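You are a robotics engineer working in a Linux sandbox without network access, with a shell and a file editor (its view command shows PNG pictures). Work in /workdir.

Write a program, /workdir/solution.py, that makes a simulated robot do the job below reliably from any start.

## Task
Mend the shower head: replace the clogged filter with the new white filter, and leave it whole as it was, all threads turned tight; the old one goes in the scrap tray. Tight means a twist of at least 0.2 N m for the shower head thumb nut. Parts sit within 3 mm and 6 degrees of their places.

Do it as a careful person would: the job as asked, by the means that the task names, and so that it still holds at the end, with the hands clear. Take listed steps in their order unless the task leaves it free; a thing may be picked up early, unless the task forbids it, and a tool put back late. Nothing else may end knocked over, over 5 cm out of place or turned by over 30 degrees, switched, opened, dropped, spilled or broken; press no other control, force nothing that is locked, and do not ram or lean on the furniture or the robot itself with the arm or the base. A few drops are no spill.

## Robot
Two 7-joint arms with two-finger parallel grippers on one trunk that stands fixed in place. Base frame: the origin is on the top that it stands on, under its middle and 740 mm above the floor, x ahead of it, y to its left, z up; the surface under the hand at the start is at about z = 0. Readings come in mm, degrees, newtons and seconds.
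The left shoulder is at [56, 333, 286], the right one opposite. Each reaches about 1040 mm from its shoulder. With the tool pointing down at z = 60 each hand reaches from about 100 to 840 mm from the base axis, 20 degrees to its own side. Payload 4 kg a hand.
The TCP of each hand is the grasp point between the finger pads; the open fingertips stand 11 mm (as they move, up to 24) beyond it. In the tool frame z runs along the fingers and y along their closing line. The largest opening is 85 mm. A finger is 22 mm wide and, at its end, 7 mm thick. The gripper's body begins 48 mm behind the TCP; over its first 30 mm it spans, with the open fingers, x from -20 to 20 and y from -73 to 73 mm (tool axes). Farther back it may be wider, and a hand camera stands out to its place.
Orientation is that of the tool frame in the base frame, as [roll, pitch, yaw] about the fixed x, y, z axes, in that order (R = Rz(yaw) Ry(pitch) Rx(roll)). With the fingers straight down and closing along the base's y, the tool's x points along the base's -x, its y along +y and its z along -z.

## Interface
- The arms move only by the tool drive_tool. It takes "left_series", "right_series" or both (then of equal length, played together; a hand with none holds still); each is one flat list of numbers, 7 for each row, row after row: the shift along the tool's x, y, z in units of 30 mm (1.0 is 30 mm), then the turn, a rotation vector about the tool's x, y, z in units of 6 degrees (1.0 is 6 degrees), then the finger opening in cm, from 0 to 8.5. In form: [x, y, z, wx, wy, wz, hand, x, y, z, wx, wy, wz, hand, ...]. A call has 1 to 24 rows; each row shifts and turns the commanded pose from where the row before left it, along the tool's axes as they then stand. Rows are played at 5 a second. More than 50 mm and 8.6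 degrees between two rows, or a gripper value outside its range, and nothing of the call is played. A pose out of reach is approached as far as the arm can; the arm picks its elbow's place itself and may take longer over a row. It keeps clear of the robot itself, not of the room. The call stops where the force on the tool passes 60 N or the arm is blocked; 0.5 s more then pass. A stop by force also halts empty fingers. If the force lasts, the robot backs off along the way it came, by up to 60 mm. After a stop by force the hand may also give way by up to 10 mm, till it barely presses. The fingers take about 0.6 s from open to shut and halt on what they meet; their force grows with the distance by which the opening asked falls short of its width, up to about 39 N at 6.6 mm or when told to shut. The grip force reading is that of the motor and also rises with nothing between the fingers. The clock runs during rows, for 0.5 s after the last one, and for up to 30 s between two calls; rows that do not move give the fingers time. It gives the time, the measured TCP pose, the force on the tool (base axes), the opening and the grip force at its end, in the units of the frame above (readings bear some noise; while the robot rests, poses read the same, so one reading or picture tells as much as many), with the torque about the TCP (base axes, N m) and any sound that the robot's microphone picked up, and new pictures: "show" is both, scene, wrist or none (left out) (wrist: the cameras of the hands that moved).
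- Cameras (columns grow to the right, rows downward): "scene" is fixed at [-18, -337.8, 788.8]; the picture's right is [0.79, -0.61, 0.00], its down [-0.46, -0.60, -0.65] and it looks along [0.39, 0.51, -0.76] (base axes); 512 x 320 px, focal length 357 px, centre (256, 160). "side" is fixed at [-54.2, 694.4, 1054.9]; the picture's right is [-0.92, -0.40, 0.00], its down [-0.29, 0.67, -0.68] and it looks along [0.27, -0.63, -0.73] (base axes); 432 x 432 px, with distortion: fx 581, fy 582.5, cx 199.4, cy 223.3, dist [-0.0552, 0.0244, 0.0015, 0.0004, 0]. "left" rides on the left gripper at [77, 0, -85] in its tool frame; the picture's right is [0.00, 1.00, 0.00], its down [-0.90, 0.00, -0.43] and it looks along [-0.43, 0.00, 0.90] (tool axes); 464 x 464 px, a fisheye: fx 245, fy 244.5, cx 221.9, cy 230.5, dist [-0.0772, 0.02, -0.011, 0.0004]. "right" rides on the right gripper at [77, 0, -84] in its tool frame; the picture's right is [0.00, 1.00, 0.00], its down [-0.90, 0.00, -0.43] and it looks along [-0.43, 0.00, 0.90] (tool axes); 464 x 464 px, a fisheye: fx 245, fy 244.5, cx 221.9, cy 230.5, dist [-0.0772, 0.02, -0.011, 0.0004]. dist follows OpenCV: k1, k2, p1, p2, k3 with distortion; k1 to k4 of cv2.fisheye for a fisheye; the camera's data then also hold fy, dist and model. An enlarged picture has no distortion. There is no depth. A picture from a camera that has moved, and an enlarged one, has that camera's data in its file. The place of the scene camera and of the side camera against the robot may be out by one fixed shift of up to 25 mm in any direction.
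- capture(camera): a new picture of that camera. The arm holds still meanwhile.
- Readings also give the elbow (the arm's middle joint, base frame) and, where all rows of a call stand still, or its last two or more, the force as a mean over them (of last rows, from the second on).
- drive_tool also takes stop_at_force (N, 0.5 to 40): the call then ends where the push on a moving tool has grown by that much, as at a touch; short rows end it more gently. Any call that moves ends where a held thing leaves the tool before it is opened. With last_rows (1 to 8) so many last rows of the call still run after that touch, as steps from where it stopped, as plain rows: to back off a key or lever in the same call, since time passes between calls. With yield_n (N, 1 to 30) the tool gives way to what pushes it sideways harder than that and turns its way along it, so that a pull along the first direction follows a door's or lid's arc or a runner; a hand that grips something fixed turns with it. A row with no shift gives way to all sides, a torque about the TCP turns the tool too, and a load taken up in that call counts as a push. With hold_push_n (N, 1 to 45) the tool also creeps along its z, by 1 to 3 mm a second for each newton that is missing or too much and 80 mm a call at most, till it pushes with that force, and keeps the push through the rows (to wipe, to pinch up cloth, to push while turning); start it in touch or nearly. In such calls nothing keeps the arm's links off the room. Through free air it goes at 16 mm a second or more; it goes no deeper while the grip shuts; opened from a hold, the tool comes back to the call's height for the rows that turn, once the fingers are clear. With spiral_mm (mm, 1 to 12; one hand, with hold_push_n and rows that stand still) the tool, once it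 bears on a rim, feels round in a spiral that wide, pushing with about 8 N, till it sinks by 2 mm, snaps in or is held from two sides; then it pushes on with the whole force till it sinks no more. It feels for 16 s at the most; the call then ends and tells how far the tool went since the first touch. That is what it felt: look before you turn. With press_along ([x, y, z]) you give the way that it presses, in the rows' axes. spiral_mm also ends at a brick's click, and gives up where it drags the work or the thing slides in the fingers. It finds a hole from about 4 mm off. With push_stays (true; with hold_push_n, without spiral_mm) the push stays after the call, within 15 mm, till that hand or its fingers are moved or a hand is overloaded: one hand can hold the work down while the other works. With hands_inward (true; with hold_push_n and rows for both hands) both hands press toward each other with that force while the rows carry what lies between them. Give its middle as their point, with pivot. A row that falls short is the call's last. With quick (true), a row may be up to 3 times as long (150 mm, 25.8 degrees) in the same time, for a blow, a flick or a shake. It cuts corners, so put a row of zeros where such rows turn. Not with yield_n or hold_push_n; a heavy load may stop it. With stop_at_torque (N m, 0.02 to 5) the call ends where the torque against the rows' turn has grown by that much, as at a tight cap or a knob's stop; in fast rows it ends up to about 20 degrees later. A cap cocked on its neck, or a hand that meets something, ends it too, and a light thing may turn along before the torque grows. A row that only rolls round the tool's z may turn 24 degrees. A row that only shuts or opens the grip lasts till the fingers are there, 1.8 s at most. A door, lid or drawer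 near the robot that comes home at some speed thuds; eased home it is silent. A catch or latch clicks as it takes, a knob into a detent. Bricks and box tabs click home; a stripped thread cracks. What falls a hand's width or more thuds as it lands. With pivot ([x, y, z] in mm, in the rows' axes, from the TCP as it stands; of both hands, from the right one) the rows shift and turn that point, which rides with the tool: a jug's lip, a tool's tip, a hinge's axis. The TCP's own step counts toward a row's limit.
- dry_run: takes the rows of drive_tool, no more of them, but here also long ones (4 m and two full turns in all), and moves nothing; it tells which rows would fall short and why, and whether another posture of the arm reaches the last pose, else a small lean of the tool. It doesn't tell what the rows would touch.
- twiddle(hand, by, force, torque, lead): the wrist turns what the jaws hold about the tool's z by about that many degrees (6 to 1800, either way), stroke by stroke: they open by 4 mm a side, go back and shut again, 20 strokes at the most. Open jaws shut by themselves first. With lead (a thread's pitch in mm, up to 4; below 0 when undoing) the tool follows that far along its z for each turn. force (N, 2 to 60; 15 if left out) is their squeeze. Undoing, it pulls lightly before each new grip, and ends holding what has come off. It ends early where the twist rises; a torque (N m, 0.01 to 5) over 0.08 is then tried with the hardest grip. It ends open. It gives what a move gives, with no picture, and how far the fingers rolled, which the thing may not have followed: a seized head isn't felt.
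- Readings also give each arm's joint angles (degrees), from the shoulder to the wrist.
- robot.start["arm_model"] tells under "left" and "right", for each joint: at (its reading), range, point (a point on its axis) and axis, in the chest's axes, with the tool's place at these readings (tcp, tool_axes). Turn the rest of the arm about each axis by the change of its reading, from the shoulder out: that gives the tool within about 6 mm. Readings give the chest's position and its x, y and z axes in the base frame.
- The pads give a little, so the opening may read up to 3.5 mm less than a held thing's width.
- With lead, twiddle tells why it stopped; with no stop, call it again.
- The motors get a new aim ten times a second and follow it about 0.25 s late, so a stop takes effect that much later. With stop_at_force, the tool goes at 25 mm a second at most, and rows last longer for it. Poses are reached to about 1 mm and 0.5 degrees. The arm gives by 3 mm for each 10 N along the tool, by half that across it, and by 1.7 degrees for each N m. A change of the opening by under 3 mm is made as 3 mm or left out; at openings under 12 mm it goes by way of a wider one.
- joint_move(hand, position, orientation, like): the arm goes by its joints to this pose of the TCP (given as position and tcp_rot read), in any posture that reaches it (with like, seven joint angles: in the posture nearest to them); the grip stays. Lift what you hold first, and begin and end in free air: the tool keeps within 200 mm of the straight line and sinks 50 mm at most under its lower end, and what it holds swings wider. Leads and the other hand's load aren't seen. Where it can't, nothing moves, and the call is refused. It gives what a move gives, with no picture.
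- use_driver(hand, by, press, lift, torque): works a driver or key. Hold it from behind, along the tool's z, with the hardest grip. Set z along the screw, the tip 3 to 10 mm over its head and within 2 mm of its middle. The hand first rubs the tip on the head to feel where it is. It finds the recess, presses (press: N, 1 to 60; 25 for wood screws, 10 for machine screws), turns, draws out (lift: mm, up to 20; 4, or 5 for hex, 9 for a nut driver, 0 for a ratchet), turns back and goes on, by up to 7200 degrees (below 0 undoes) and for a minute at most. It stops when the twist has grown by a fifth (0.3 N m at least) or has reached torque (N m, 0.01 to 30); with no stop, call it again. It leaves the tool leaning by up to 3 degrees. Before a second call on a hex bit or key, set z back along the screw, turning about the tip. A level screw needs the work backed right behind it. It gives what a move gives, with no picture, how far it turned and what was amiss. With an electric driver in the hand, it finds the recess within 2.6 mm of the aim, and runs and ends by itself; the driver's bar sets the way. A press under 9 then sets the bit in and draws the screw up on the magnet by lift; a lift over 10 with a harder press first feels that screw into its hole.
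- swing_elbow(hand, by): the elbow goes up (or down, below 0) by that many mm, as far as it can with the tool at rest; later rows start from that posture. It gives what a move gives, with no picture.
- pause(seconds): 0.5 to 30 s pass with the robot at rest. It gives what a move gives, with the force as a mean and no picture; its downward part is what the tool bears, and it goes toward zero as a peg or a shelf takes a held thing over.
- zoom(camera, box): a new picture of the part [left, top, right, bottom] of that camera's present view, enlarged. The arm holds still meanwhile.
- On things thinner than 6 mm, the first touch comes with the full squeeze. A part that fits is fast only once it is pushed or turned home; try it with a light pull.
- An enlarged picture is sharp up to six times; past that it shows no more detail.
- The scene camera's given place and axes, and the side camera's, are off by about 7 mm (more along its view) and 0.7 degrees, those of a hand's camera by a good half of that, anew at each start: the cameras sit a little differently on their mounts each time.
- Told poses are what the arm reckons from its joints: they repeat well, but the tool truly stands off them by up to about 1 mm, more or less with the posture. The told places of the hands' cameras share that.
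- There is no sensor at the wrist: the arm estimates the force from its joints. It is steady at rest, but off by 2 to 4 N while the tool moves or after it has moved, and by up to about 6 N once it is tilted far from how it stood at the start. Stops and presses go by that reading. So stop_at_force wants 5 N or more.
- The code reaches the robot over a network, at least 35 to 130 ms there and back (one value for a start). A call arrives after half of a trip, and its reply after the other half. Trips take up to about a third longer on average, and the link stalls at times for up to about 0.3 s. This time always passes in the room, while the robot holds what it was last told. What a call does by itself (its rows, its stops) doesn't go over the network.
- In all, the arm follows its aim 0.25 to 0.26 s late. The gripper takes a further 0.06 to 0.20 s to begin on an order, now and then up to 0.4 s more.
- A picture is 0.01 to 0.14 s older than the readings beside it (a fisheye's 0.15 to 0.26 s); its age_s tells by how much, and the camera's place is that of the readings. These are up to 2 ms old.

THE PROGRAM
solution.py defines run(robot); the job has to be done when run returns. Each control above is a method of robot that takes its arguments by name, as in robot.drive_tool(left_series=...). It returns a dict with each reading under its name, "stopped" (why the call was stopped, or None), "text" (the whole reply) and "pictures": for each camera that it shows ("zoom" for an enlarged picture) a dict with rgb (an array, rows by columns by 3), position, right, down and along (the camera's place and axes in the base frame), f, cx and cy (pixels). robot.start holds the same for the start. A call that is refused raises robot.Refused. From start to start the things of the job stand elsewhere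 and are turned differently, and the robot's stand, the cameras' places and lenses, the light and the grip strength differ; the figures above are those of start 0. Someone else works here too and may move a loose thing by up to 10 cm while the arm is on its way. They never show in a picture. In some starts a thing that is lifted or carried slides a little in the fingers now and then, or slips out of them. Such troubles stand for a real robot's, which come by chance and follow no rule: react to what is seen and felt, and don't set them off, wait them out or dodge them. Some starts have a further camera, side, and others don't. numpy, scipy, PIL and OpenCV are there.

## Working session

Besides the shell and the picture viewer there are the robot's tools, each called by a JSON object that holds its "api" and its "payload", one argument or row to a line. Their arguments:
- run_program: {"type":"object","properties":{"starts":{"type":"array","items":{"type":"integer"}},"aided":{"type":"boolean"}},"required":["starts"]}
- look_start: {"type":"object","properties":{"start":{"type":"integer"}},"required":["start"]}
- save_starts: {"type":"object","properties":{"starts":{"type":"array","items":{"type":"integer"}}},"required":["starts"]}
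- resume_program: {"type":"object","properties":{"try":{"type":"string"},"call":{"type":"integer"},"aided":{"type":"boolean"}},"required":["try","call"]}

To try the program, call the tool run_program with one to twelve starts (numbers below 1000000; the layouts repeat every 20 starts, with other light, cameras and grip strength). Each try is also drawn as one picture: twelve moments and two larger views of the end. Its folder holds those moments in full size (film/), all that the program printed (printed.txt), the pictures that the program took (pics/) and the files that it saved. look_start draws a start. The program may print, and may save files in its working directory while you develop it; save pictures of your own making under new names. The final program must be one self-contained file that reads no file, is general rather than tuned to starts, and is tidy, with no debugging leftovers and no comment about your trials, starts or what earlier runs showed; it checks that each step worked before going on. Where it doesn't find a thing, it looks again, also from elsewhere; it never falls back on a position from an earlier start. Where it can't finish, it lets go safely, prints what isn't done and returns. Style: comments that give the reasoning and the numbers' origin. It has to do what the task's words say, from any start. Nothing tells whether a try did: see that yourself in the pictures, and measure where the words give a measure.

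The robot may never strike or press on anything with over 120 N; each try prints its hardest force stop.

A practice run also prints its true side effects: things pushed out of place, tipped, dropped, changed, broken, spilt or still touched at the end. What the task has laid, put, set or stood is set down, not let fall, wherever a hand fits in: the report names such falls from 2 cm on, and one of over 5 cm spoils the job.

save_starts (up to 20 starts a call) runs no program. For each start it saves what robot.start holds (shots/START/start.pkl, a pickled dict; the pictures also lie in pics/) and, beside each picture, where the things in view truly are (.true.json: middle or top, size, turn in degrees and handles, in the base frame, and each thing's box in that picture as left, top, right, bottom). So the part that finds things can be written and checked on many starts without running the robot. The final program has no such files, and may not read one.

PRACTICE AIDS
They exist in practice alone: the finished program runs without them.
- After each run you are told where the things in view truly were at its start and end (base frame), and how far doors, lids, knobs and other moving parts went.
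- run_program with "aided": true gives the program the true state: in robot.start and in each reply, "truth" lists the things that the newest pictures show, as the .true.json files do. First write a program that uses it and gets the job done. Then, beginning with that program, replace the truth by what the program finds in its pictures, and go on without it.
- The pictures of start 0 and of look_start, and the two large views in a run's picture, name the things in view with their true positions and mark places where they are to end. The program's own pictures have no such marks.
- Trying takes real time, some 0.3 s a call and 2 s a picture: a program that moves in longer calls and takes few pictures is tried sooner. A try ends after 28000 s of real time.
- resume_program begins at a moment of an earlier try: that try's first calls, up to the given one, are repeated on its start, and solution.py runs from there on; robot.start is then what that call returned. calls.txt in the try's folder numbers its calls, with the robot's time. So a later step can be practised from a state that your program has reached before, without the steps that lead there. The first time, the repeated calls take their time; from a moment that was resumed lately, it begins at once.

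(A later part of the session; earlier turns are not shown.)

View /workdir/pics/b.png

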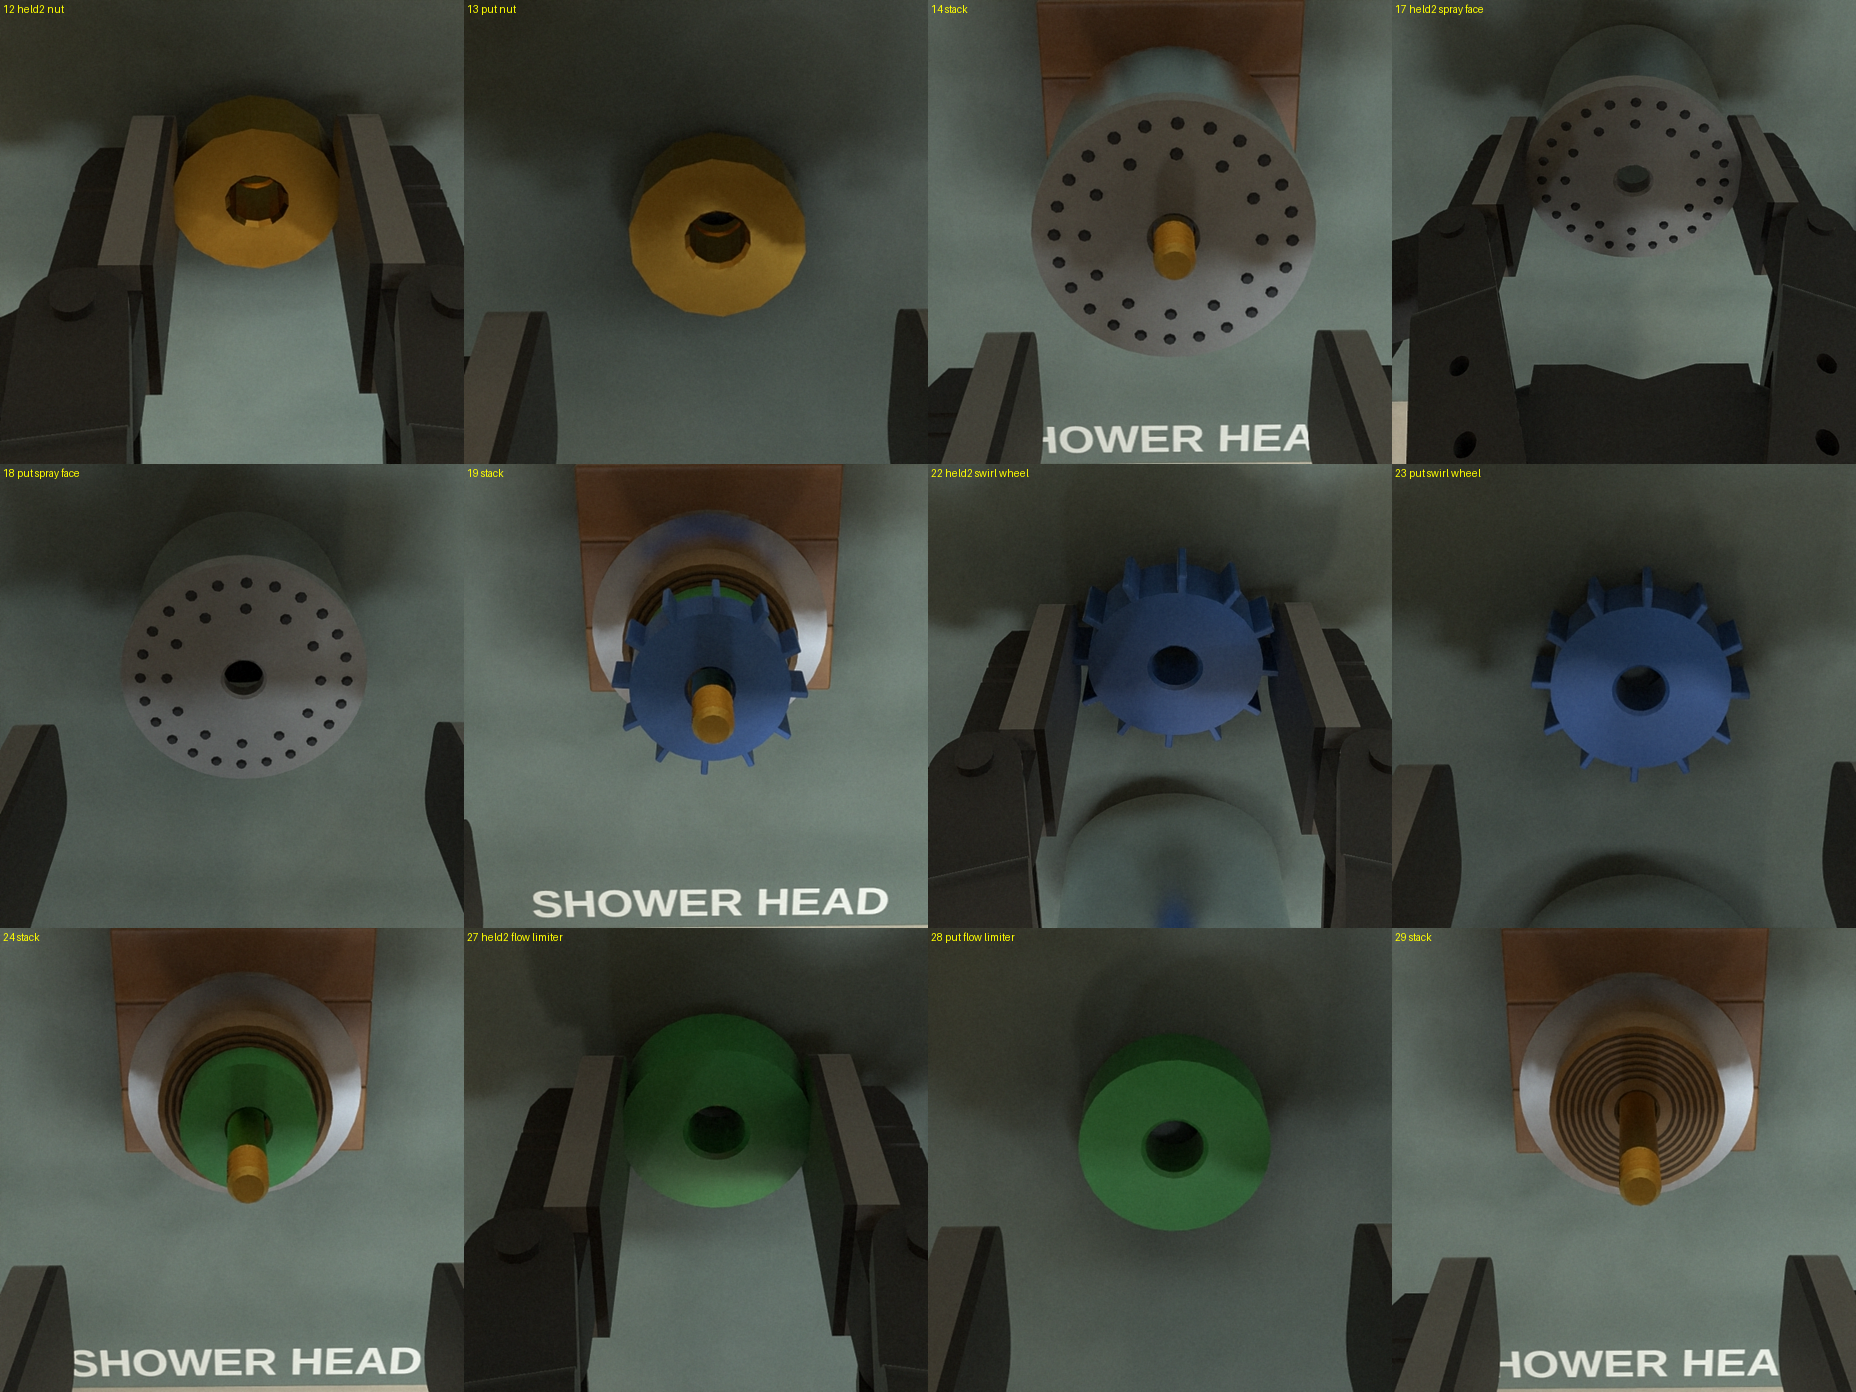

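View /workdir/pics/a.png

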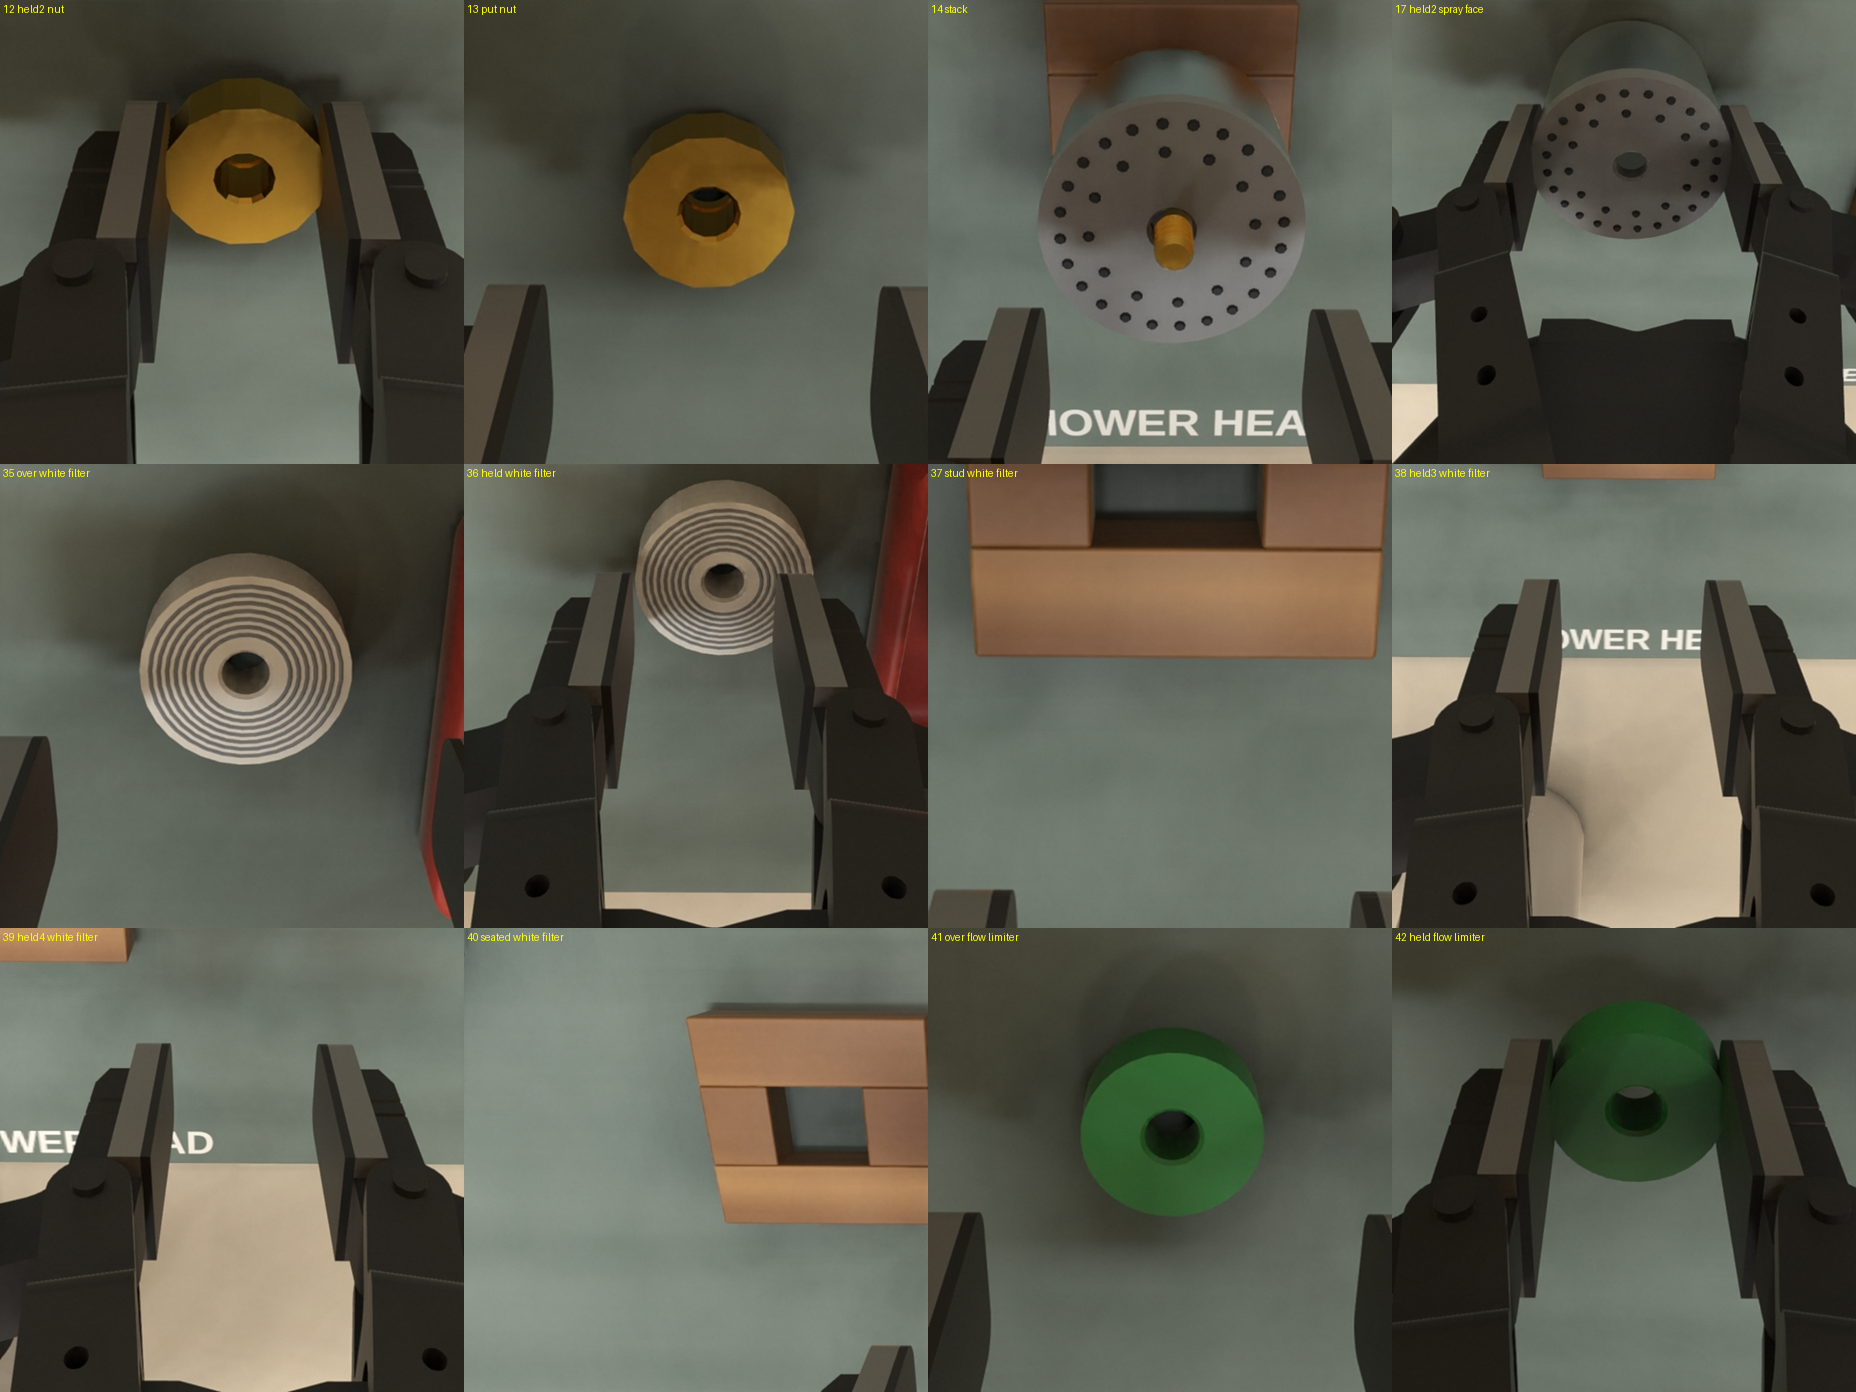

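```bash
cd /workdir && grep -n -A22 "at white filter" runs/006_start19/printed.txt | cut -c1-260; grep -n "nut" runs/006_start5/printed.txt | cut -c1-200 | head -30; tail -30 runs/006_start19/calls.txt | cut -c1-200
```

```text
153:at white filter t 217.3 cmd [318.6  71.7  25.3] err [ 3.1 -8.3 15.3] [-2.8  0.7  0.4] F [-5.3, -7.1, 32.1] M [-1.02, -0.11, -0.09] w 61.2 g 11.6 J [ 53  34  13 123 -22  23 -22] 
154-grip t 218.5 cmd [318.6  71.7  25.3] err [ 3.5 -9.1 20.6] [-3.6  0.9  0.5] F [-5.8, -5.4, 43.1] M [-1.42, 0.02, -0.13] w 31.7 g 8.1 J [ 53  33  12 123 -22  23 -22] 
155-lift t 219.9 cmd [318.6  71.7  55.3] err [ 0.9  0.5 -0.2] [-0.1  0.1  0. ] F [-3.2, -0.7, -0.3] M [-0.09, -0.54, -0.16] w 29.5 g 0.1 J [ 57  32  17 122 -19  29 -26] 
156-     white filter [320.0, 68.0, 15.0] [40.0, 38.0, 12.0] 65.0 0 [9.0, 21.0]
157-     flow limiter [390.0, 479.0, 15.0] [30.0, 29.0, 11.0] -86.0 0 [9.0, 20.0]
158-     swirl wheel [470.0, 390.0, 15.0] [40.0, 40.0, 11.0] -86.0 0 [9.0, 20.0]
159-     spray face [391.0, 390.0, 29.0] [56.0, 55.0, 40.0] -85.0 0 [9.0, 49.0]
160-     shower head thumb nut [469.0, 481.0, 16.0] [27.0, 27.0, 14.0] 55.0 0 [9.0, 23.0]
161-     clogged filter [311.0, -7.0, 71.0] [40.0, 38.0, 12.0] -88.0 0 [65.0, 77.0]
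162-     shower head body [311.0, -6.0, 64.0] [56.0, 56.0, 103.0] -88.0 0 [13.0, 116.0]
163-     white filter [320.0, 68.0, 15.0] [40.0, 38.0, 12.0] 65.0 0 [9.0, 21.0]
164-     flow limiter [390.0, 479.0, 15.0] [30.0, 29.0, 11.0] -86.0 0 [9.0, 20.0]
165-     swirl wheel [470.0, 390.0, 15.0] [40.0, 40.0, 11.0] -86.0 0 [9.0, 20.0]
166-     spray face [391.0, 390.0, 29.0] [56.0, 55.0, 40.0] -85.0 0 [9.0, 49.0]
167-     shower head thumb nut [469.0, 481.0, 16.0] [27.0, 27.0, 14.0] 55.0 0 [9.0, 23.0]
168-     clogged filter [311.0, -7.0, 71.0] [40.0, 38.0, 12.0] -88.0 0 [65.0, 77.0]
169-     shower head body [311.0, -6.0, 64.0] [56.0, 56.0, 103.0] -88.0 0 [13.0, 116.0]
170-above t 226.5 cmd [311.1 186.6 140.9] err [0.1 0.  0.4] [ 0.   0.1 -0. ] F [-0.1, 0.3, 1.1] M [-0.05, 0.09, 0.12] w 29.5 g 0.0 J [ 54  13  30 130 -10  39 -18] 
171-enter t 228.6 cmd [311.1 186.6 128.9] err [0.6 0.4 0. ] [-0.   0.1  0. ] F [-1.3, -0.8, 2.3] M [0.09, -0.27, 0.09] w 29.5 g 0.0 J [ 53  15  29 130 -12  37 -16] 
172-seat t 231.0 cmd [311.1 186.6  85.4] err [ 0.8 -0.1 -0.4] [-0.   0.1  0. ] F [-1.5, -0.3, 1.9] M [-0.06, -0.26, 0.17] w 29.5 g 0.1 J [ 48  22  24 134 -19  27  -9] 
173-open t 232.2 cmd [311.1 186.6  85.4] err [ 0.7 -0.1 -0.3] [-0.   0.1  0. ] F [-1.3, -0.3, 1.8] M [-0.05, -0.22, 0.18] w 51.5 g 0.1 J [ 48  22  24 134 -19  27  -9] 
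174-     white filter [320.0, 68.0, 15.0] [40.0, 38.0, 12.0] 65.0 0 [9.0, 21.0]
175-     flow limiter [390.0, 479.0, 15.0] [30.0, 29.0, 11.0] -86.0 0 [9.0, 20.0]
5:nut t 24.1 cmd [280.8 160.9 128.1] err [-1.4 -0.4 -0.1] [-0.1  0.3 -0.3] F [0.5, -0.8, 0.6] M [-0.09, 0.05, -0.01] w 40.4 g 0.0 J [-12  28 -66 130  37  44  70] 
10:     shower head thumb nut [279.0, 159.0, 109.0] [27.0, 27.0, 14.0] 157.0 1 [102.0, 116.0]
28:     shower head thumb nut [279.0, 159.0, 113.0] [27.0, 27.0, 14.0] -149.0 1 [106.0, 120.0]
40:     shower head thumb nut [279.0, 159.0, 117.0] [27.0, 27.0, 14.0] -156.0 1 [109.0, 124.0]
46:     shower head thumb nut [279.0, 159.0, 116.0] [27.0, 27.0, 14.0] 67.0 1 [109.0, 123.0]
52:     shower head thumb nut [278.0, 160.0, 116.0] [27.0, 27.0, 14.0] -55.0 0 [109.0, 123.0]
58:     shower head thumb nut [279.0, 160.0, 116.0] [27.0, 27.0, 14.0] -176.0 1 [109.0, 123.0]
63:     shower head thumb nut [278.0, 160.0, 123.0] [27.0, 27.0, 14.0] -177.0 1 [116.0, 130.0]
66:     shower head thumb nut [416.0, 379.0, 19.0] [27.0, 27.0, 14.0] 94.0 1 [11.0, 26.0]
67:down nut t 132.2 cmd [418.2 379.4  37.7] err [0. 0. 0.] [0. 0. 0.] F [0.3, 0.3, 1.2] M [0.0, -0.2, 0.01] w 26.8 g 36.9 J [ 12  36  28 123 -35  29  42] stopped in row 4 (left hand): the force on the
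69:     shower head thumb nut [416.0, 379.0, 16.0] [27.0, 27.0, 14.0] 94.0 0 [9.0, 23.0]
73:     shower head thumb nut [416.0, 379.0, 16.0] [27.0, 27.0, 14.0] 94.0 0 [9.0, 23.0]
82:     shower head thumb nut [416.0, 379.0, 16.0] [27.0, 27.0, 14.0] 94.0 0 [9.0, 23.0]
93:     shower head thumb nut [416.0, 379.0, 16.0] [27.0, 27.0, 14.0] 94.0 0 [9.0, 23.0]
103:     shower head thumb nut [416.0, 379.0, 16.0] [27.0, 27.0, 14.0] 94.0 0 [9.0, 23.0]
113:     shower head thumb nut [416.0, 379.0, 16.0] [27.0, 27.0, 14.0] 94.0 0 [9.0, 23.0]
122:     shower head thumb nut [416.0, 379.0, 16.0] [27.0, 27.0, 14.0] 94.0 0 [9.0, 23.0]
131:     shower head thumb nut [416.0, 379.0, 16.0] [27.0, 27.0, 14.0] 94.0 0 [9.0, 23.0]
139:     shower head thumb nut [416.0, 379.0, 16.0] [27.0, 27.0, 14.0] 94.0 0 [9.0, 23.0]
150:     shower head thumb nut [416.0, 379.0, 16.0] [27.0, 27.0, 14.0] 94.0 0 [9.0, 23.0]
160:     shower head thumb nut [416.0, 379.0, 16.0] [27.0, 27.0, 14.0] 94.0 0 [9.0, 23.0]
167:     shower head thumb nut [416.0, 379.0, 16.0] [27.0, 27.0, 14.0] 94.0 0 [9.0, 23.0]
137 224.6 s drive_tool
138 224.7 s zoom
139 224.8 s zoom
140 226.5 s drive_tool
141 226.6 s zoom
142 228.6 s drive_tool
143 231.0 s drive_tool
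144 232.2 s drive_tool
145 233.8 s drive_tool
146 233.9 s zoom
147 236.7 s drive_tool
148 238.1 s drive_tool
149 238.2 s zoom
150 239.5 s drive_tool
151 240.5 s drive_tool
152 241.7 s drive_tool
153 243.3 s drive_tool
154 243.4 s zoom
155 245.2 s drive_tool
156 247.4 s drive_tool
157 248.2 s drive_tool
158 248.2 s zoom
159 248.4 s zoom
160 251.4 s drive_tool
161 252.4 s drive_tool
162 252.6 s zoom
163 254.5 s drive_tool
164 256.7 s drive_tool
165 257.9 s drive_tool
166 259.3 s drive_tool
```

```bash
cd /workdir && cat > v1.py <<'EOF'
import numpy as np, cv2, pickle
from scipy.spatial.transform import Rotation as Rot
from scipy.optimize import least_squares

def turn(vec): return Rot.from_rotvec(vec, degrees=True).as_matrix()
class View:
    def __init__(s,pic,mount=np.zeros(6)):
        s.pic=pic; s.remount(mount); s.log=np.log(pic['rgb'].astype(np.float32)+8)
    def remount(s,mount):
        A=np.stack([s.pic['right'],s.pic['down'],s.pic['along']],1)
        s.axes=A@turn(mount[3:]); s.eye=s.pic['position']+A@mount[:3]
    def project(s,P):
        d=(np.asarray(P,float)-s.eye)@s.axes; pic=s.pic
        if pic.get('model')=='fisheye':
            r=np.hypot(d[...,0],d[...,1])+1e-9;t=np.arctan2(r,d[...,2]);k=pic['dist']
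            g=t*(1+k[0]*t**2+k[1]*t**4+k[2]*t**6+k[3]*t**8)/r
        else: g=1/d[...,2]
        return np.stack([pic['cx']+pic['f']*d[...,0]*g,pic['cy']+pic.get('fy',pic['f'])*d[...,1]*g],-1)
    def sample(s,P): return lookup(s.log,s.project(P))
def lookup(img,uv):
    uv=uv.astype(np.float32)
    return cv2.remap(img,uv[...,0],uv[...,1],cv2.INTER_LINEAR,borderMode=cv2.BORDER_REPLICATE)
def grid(c,half,step):
    a=np.arange(-half,half+step/2,step); X,Y=np.meshgrid(c[0]+a,c[1]+a,indexing='ij')
    return np.stack([X,Y,np.full_like(X,c[2])],-1)
def circle(r,a,z=0.): return np.stack([r*np.cos(a),r*np.sin(a),z+0*a],-1)
JET=23.4
def jet_ring(v,c,half=45):
    step=0.2
    P=grid(c,half,step); g=v.sample(P).mean(2)
    core=cv2.GaussianBlur(g,(0,0),0.6/step)
    ys,xs=np.nonzero((core==cv2.erode(core,np.ones((11,11))))[12:-12,12:-12]);ys+=12;xs+=12
    a=np.linspace(0,2*np.pi,12,endpoint=False)
    ring=core[ys[:,None]+np.round(11*np.sin(a)).astype(int),xs[:,None]+np.round(11*np.cos(a)).astype(int)]-core[ys,xs][:,None]
    depth=np.sort(ring,1)[:,1]
    keep=np.argsort(-depth)[:50];keep=keep[depth[keep]>0.1]
    ys,xs=ys[keep],xs[keep]
    if len(ys)<14: return None
    sub=lambda l,m,r:(l-r)/2/(l+r-2*m+1e-9)*step
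    pts=P[ys,xs]+np.stack([sub(core[ys-1,xs],core[ys,xs],core[ys+1,xs]),sub(core[ys,xs-1],core[ys,xs],core[ys,xs+1]),0*ys],-1)
    z=pts[:,0]+1j*pts[:,1]
    i,j,k=np.array(list(__import__('itertools').combinations(range(len(z)),3))).T
    w=(z[k]-z[i])/(z[j]-z[i]); mid=z[i]+(z[j]-z[i])*(w-abs(w)**2)/(2j*w.imag+1e-12); rad=abs(mid-z[i])
    on=(abs(abs(z-mid[:,None])-rad[:,None])<0.5)&(abs(rad/JET-1)<0.1)[:,None]
    b=on.sum(1).argmax(); on=on[b]
    if on.sum()<12: return None
    ang=np.angle(z[on]-mid[b]); reg=abs(np.exp(24j*ang).mean())
    if reg<0.7: return None
    return np.array([mid[b].real,mid[b].imag,c[2]]),v.project(pts[on]),ang,reg,rad[b]
def calibrate(obs):
    c,_,ang=obs[0][1][:3]; ph=np.angle(np.exp(24j*ang).sum())/24; st=np.pi/12
    def f(x):
        out=[]
        for v,(c0,uv,a,*_) in obs:
            v.remount(x[:6]);a=np.round((a-ph)/st)*st
            out.append(((v.project(circle(JET,a+x[8],101)+[x[6],x[7],0])-uv)*np.linalg.norm(v.eye-c)/v.pic['f']).ravel())
        return np.concatenate(out+[x[:3]/20,x[3:6]/2])
    r=least_squares(f,np.r_[np.zeros(6),c[:2],ph],loss='soft_l1',f_scale=0.3)
    return r.x,r.fun.std()
def load(run):
    L=pickle.load(open(f'runs/{run}/log.pkl','rb'));obs=[]
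    for e in L:
        if e['tag']=='cal':
            v=View(e['pic']);r=jet_ring(v,e['aim']*[1,1,0]+[0,0,101]);obs.append((v,r))
    x,sd=calibrate(obs)
    return L,x,sd,obs
if __name__=='__main__':
    for run in ['005_start19','005_start5','005_start18','006_start19','006_start5','006_start18','006_start7']:
        L,x,sd,obs=load(run);print(run,np.round(x,2),round(sd,3),[(len(o[1][2]),round(o[1][3],2),round(o[1][4],1)) for o in obs])
EOF
python v1.py; cat > p1.py <<'EOF'
from v1 import *
from PIL import Image,ImageDraw
from scipy.optimize import minimize
from scipy.signal import find_peaks
tops={'put nut':(23,13.3,'nut'),'put spray face':(49,28,'face'),'put swirl wheel':(20,16.5,'wheel'),'put flow limiter':(20,15,'limiter'),'over white filter':(21,19,'white'),'over clogged filter':(73,19,'clogged')}
rows=[]
a=np.linspace(0,2*np.pi,180,endpoint=False);r=np.arange(2,30,0.05)
for tag,(z,R,key) in tops.items():
    ims=[]
    for run in ['006_start19','006_start5','006_start18','006_start7']:
        L,x,sd,obs=load(run)
        e=[e for e in L if e['tag']==tag][0];t=[t for t in e['truth'] if key in t['name']][0]
        v=View(e['pic'],x[:6]);v.log=cv2.GaussianBlur(v.log,(0,0),0.7)
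        def pol(c): return v.sample(np.stack([c[0]+np.outer(np.cos(a),r),c[1]+np.outer(np.sin(a),r),np.full((len(a),len(r)),float(z))],-1))
        def prof(c): return np.sqrt(np.linalg.norm(np.gradient(pol(c),axis=1),axis=2)).mean(0)
        c0=np.array(t['centre'][:2])
        cs=[c0+[i,j] for i in np.arange(-2,2.1,.5) for j in np.arange(-2,2.1,.5)]
        f=lambda c:-(prof(c)[r<R+1.5]**4).sum()*1e3
        c=min(cs,key=f);c=minimize(f,c,method='Nelder-Mead',options=dict(initial_simplex=[c,c+[.3,0],c+[0,.3]],xatol=.01)).x
        p=prof(c);pk,_=find_peaks(p,prominence=0.008)
        print(tag,run,np.round(c-c0,2),[round(r[k],2) for k in pk if r[k]<R+2])
        ims.append(np.clip((np.exp(pol(c))-8)*1.6,0,255).astype(np.uint8)[:,:int((R+4-2)/0.05)][:,:460])
    im=np.zeros((180,4*470,3),np.uint8)
    for i,m in enumerate(ims): im[:,i*470:i*470+m.shape[1]]=m
    rows.append(im)
Image.fromarray(np.concatenate(rows)).save('pics/a.png')
EOF
python p1.py
```

```text
005_start19 [-2.1300e+00  1.8200e+00 -8.7300e+00 -4.5000e-01 -7.0000e-02 -2.1000e-01
  3.2998e+02  2.5904e+02 -0.0000e+00] 0.104 [(24, np.float64(1.0), np.float64(22.4)), (24, np.float64(0.99), np.float64(21.7)), (22, np.float64(0.98), np.float64(22.0)), (24, np.float64(1.0), np.float64(22.0)), (24, np.float64(1.0), np.float64(22.0)), (24, np.float64(0.99), np.float64(21.7)), (24, np.float64(1.0), np.float64(21.8)), (24, np.float64(0.99), np.float64(22.0))]
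005_start5 [-1.9700e+00  6.6000e-01  2.1000e-01 -2.9000e-01 -7.0000e-02  2.0000e-01
  2.8018e+02  1.5941e+02  0.0000e+00] 0.119 [(24, np.float64(1.0), np.float64(23.4)), (24, np.float64(0.98), np.float64(23.0)), (22, np.float64(0.99), np.float64(23.2)), (24, np.float64(0.99), np.float64(23.2)), (24, np.float64(0.99), np.float64(23.3)), (24, np.float64(1.0), np.float64(23.2)), (24, np.float64(0.98), np.float64(23.5)), (24, np.float64(0.98), np.float64(23.1))]
005_start18 [-3.4000e+00 -1.4800e+00 -8.6200e+00 -5.3000e-01 -3.1000e-01 -5.0000e-02
  2.7921e+02  1.0992e+02 -0.0000e+00] 0.156 [(24, np.float64(1.0), np.float64(22.5)), (24, np.float64(0.99), np.float64(22.0)), (22, np.float64(0.98), np.float64(22.1)), (24, np.float64(0.98), np.float64(21.9)), (24, np.float64(1.0), np.float64(22.1)), (24, np.float64(0.99), np.float64(22.0)), (24, np.float64(0.99), np.float64(22.3)), (24, np.float64(0.97), np.float64(21.9))]
006_start19 [-2.2500e+00  2.1200e+00 -9.2100e+00 -2.8000e-01 -6.0000e-02 -1.6000e-01
  3.3013e+02  2.5909e+02 -0.0000e+00] 0.343 [(24, np.float64(0.99), np.float64(21.7)), (24, np.float64(1.0), np.float64(22.0)), (24, np.float64(0.99), np.float64(22.0)), (24, np.float64(0.97), np.float64(22.1))]
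006_start5 [-2.4300e+00  2.4700e+00 -3.1000e-01  3.2000e-01  2.0000e-02  9.0000e-02
  2.8017e+02  1.5930e+02  1.0000e-02] 0.149 [(24, np.float64(1.0), np.float64(23.1)), (24, np.float64(0.99), np.float64(23.2)), (24, np.float64(1.0), np.float64(23.3)), (24, np.float64(0.96), np.float64(23.3))]
006_start18 [-4.090e+00  5.200e-01 -9.400e+00  1.300e-01 -1.100e-01  1.200e-01
  2.790e+02  1.099e+02 -0.000e+00] 0.193 [(24, np.float64(0.97), np.float64(21.9)), (24, np.float64(0.99), np.float64(22.1)), (24, np.float64(0.99), np.float64(22.0)), (24, np.float64(0.99), np.float64(22.0))]
006_start7 [-1.7500e+00  9.7000e-01  3.5200e+00  6.8000e-01  2.0000e-01  5.0000e-02
  3.2944e+02  1.6026e+02 -0.0000e+00] 0.23 [(24, np.float64(0.95), np.float64(24.1)), (24, np.float64(0.97), np.float64(24.0)), (24, np.float64(0.97), np.float64(24.0)), (23, np.float64(0.99), np.float64(24.0))]
put nut 006_start19 [ 0.79 -1.05] [np.float64(4.4), np.float64(13.45)]
put nut 006_start5 [0.72 0.32] [np.float64(2.25), np.float64(3.45), np.float64(4.4), np.float64(7.25), np.float64(9.2), np.float64(13.6)]
put nut 006_start18 [-0.41 -0.52] [np.float64(2.6), np.float64(3.95), np.float64(4.95), np.float64(7.1), np.float64(13.35)]
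put nut 006_start7 [-1.04  0.42] [np.float64(2.65), np.float64(4.0), np.float64(4.6), np.float64(5.0), np.float64(9.05), np.float64(13.35)]
put spray face 006_start19 [ 0.41 -0.69] [np.float64(2.45), np.float64(4.4), np.float64(16.45), np.float64(18.5), np.float64(22.65), np.float64(24.45), np.float64(28.15)]
put spray face 006_start5 [0.09 0.53] [np.float64(2.45), np.float64(4.45), np.float64(5.45), np.float64(16.55), np.float64(18.4), np.float64(22.6), np.float64(24.55), np.float64(28.2), np.float64(29.1)]
put spray face 006_start18 [-0.81 -0.36] [np.float64(2.35), np.float64(3.4), np.float64(4.4), np.float64(5.4), np.float64(16.6), np.float64(18.55), np.float64(22.7), np.float64(24.55), np.float64(28.05), np.float64(29.45)]
put spray face 006_start7 [-0.4   0.37] [np.float64(2.55), np.float64(4.45), np.float64(5.45), np.float64(16.7), np.float64(18.45), np.float64(22.7), np.float64(24.55), np.float64(28.3), np.float64(29.3)]
put swirl wheel 006_start19 [ 0.56 -0.94] [np.float64(4.5), np.float64(16.6)]
put swirl wheel 006_start5 [ 0.09 -0.14] [np.float64(2.75), np.float64(3.25), np.float64(4.5), np.float64(5.35), np.float64(16.6)]
put swirl wheel 006_start18 [-0.59 -0.57] [np.float64(2.75), np.float64(4.5), np.float64(5.25), np.float64(16.6)]
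put swirl wheel 006_start7 [-0.79  0.29] [np.float64(3.15), np.float64(4.55), np.float64(7.2), np.float64(16.7)]
put flow limiter 006_start19 [ 0.43 -0.35] [np.float64(4.5), np.float64(14.85)]
put flow limiter 006_start5 [0.9 0.2] [np.float64(2.55), np.float64(3.35), np.float64(4.5), np.float64(5.45), np.float64(14.8)]
put flow limiter 006_start18 [-0.65  0.26] [np.float64(2.2), np.float64(2.65), np.float64(4.5), np.float64(5.3), np.float64(9.15), np.float64(14.85)]
put flow limiter 006_start7 [-0.86  0.75] [np.float64(4.5), np.float64(5.0), np.float64(5.5), np.float64(7.95), np.float64(14.8)]
over white filter 006_start19 [-0.26 -0.73] [np.float64(4.6), np.float64(8.05), np.float64(8.9), np.float64(9.65), np.float64(10.5), np.float64(11.25), np.float64(12.1), np.float64(12.85), np.float64(13.7), np.float64(14.45), np.float64(15.3), np.float64(16.05), np.float64(16.9), np.float64(17.65), np.float64(18.5), np.float64(20.15)]
over white filter 006_start5 [-0.46 -0.72] [np.float64(4.65), np.float64(8.05), np.float64(8.9), np.float64(9.65), np.float64(10.5), np.float64(11.25), np.float64(12.1), np.float64(12.85), np.float64(13.7), np.float64(14.45), np.float64(15.3), np.float64(16.05), np.float64(16.9), np.float64(17.65), np.float64(18.55), np.float64(20.15)]
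over white filter 006_start18 [-1.18 -0.42] [np.float64(4.6), np.float64(8.0), np.float64(8.85), np.float64(9.6), np.float64(10.45), np.float64(11.2), np.float64(12.05), np.float64(12.8), np.float64(13.65), np.float64(14.4), np.float64(15.25), np.float64(16.0), np.float64(16.85), np.float64(17.6), np.float64(18.45), np.float64(20.05)]
over white filter 006_start7 [-1.02  0.4 ] [np.float64(2.75), np.float64(4.35), np.float64(4.75), np.float64(5.25), np.float64(8.0), np.float64(8.9), np.float64(9.6), np.float64(10.5), np.float64(11.25), np.float64(12.1), np.float64(12.85), np.float64(13.7), np.float64(14.45), np.float64(15.3), np.float64(16.05), np.float64(16.95), np.float64(17.65), np.float64(18.55), np.float64(20.1)]
over clogged filter 006_start19 [ 0.09 -0.71] [np.float64(2.85), np.float64(4.2), np.float64(4.55), np.float64(5.25), np.float64(8.0), np.float64(8.85), np.float64(9.6), np.float64(10.5), np.float64(11.2), np.float64(12.05), np.float64(12.8), np.float64(13.65), np.float64(14.4), np.float64(15.25), np.float64(16.0), np.float64(16.85), np.float64(17.6), np.float64(18.45), np.float64(19.95)]
over clogged filter 006_start5 [-0.   0.3] [np.float64(2.4), np.float64(2.85), np.float64(4.9), np.float64(7.7), np.float64(8.45), np.float64(9.3), np.float64(10.1), np.float64(10.9), np.float64(11.7), np.float64(12.5), np.float64(13.3), np.float64(14.1), np.float64(14.9), np.float64(15.7), np.float64(16.5), np.float64(17.3), np.float64(18.1), np.float64(18.9), np.float64(19.8), np.float64(20.45)]
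over clogged filter 006_start18 [-1.06  0.15] [np.float64(4.2), np.float64(4.55), np.float64(5.25), np.float64(8.0), np.float64(8.85), np.float64(9.6), np.float64(10.45), np.float64(11.2), np.float64(12.05), np.float64(12.8), np.float64(13.65), np.float64(14.4), np.float64(15.25), np.float64(16.0), np.float64(16.85), np.float64(17.6), np.float64(18.45), np.float64(20.0)]
over clogged filter 006_start7 [-0.84  0.44] [np.float64(2.95), np.float64(4.15), np.float64(4.5), np.float64(5.3), np.float64(6.3), np.float64(8.0), np.float64(8.9), np.float64(9.6), np.float64(10.5), np.float64(11.2), np.float64(12.1), np.float64(12.8), np.float64(13.7), np.float64(14.4), np.float64(15.3), np.float64(16.0), np.float64(16.9), np.float64(17.6), np.float64(18.5), np.float64(20.05)]
```

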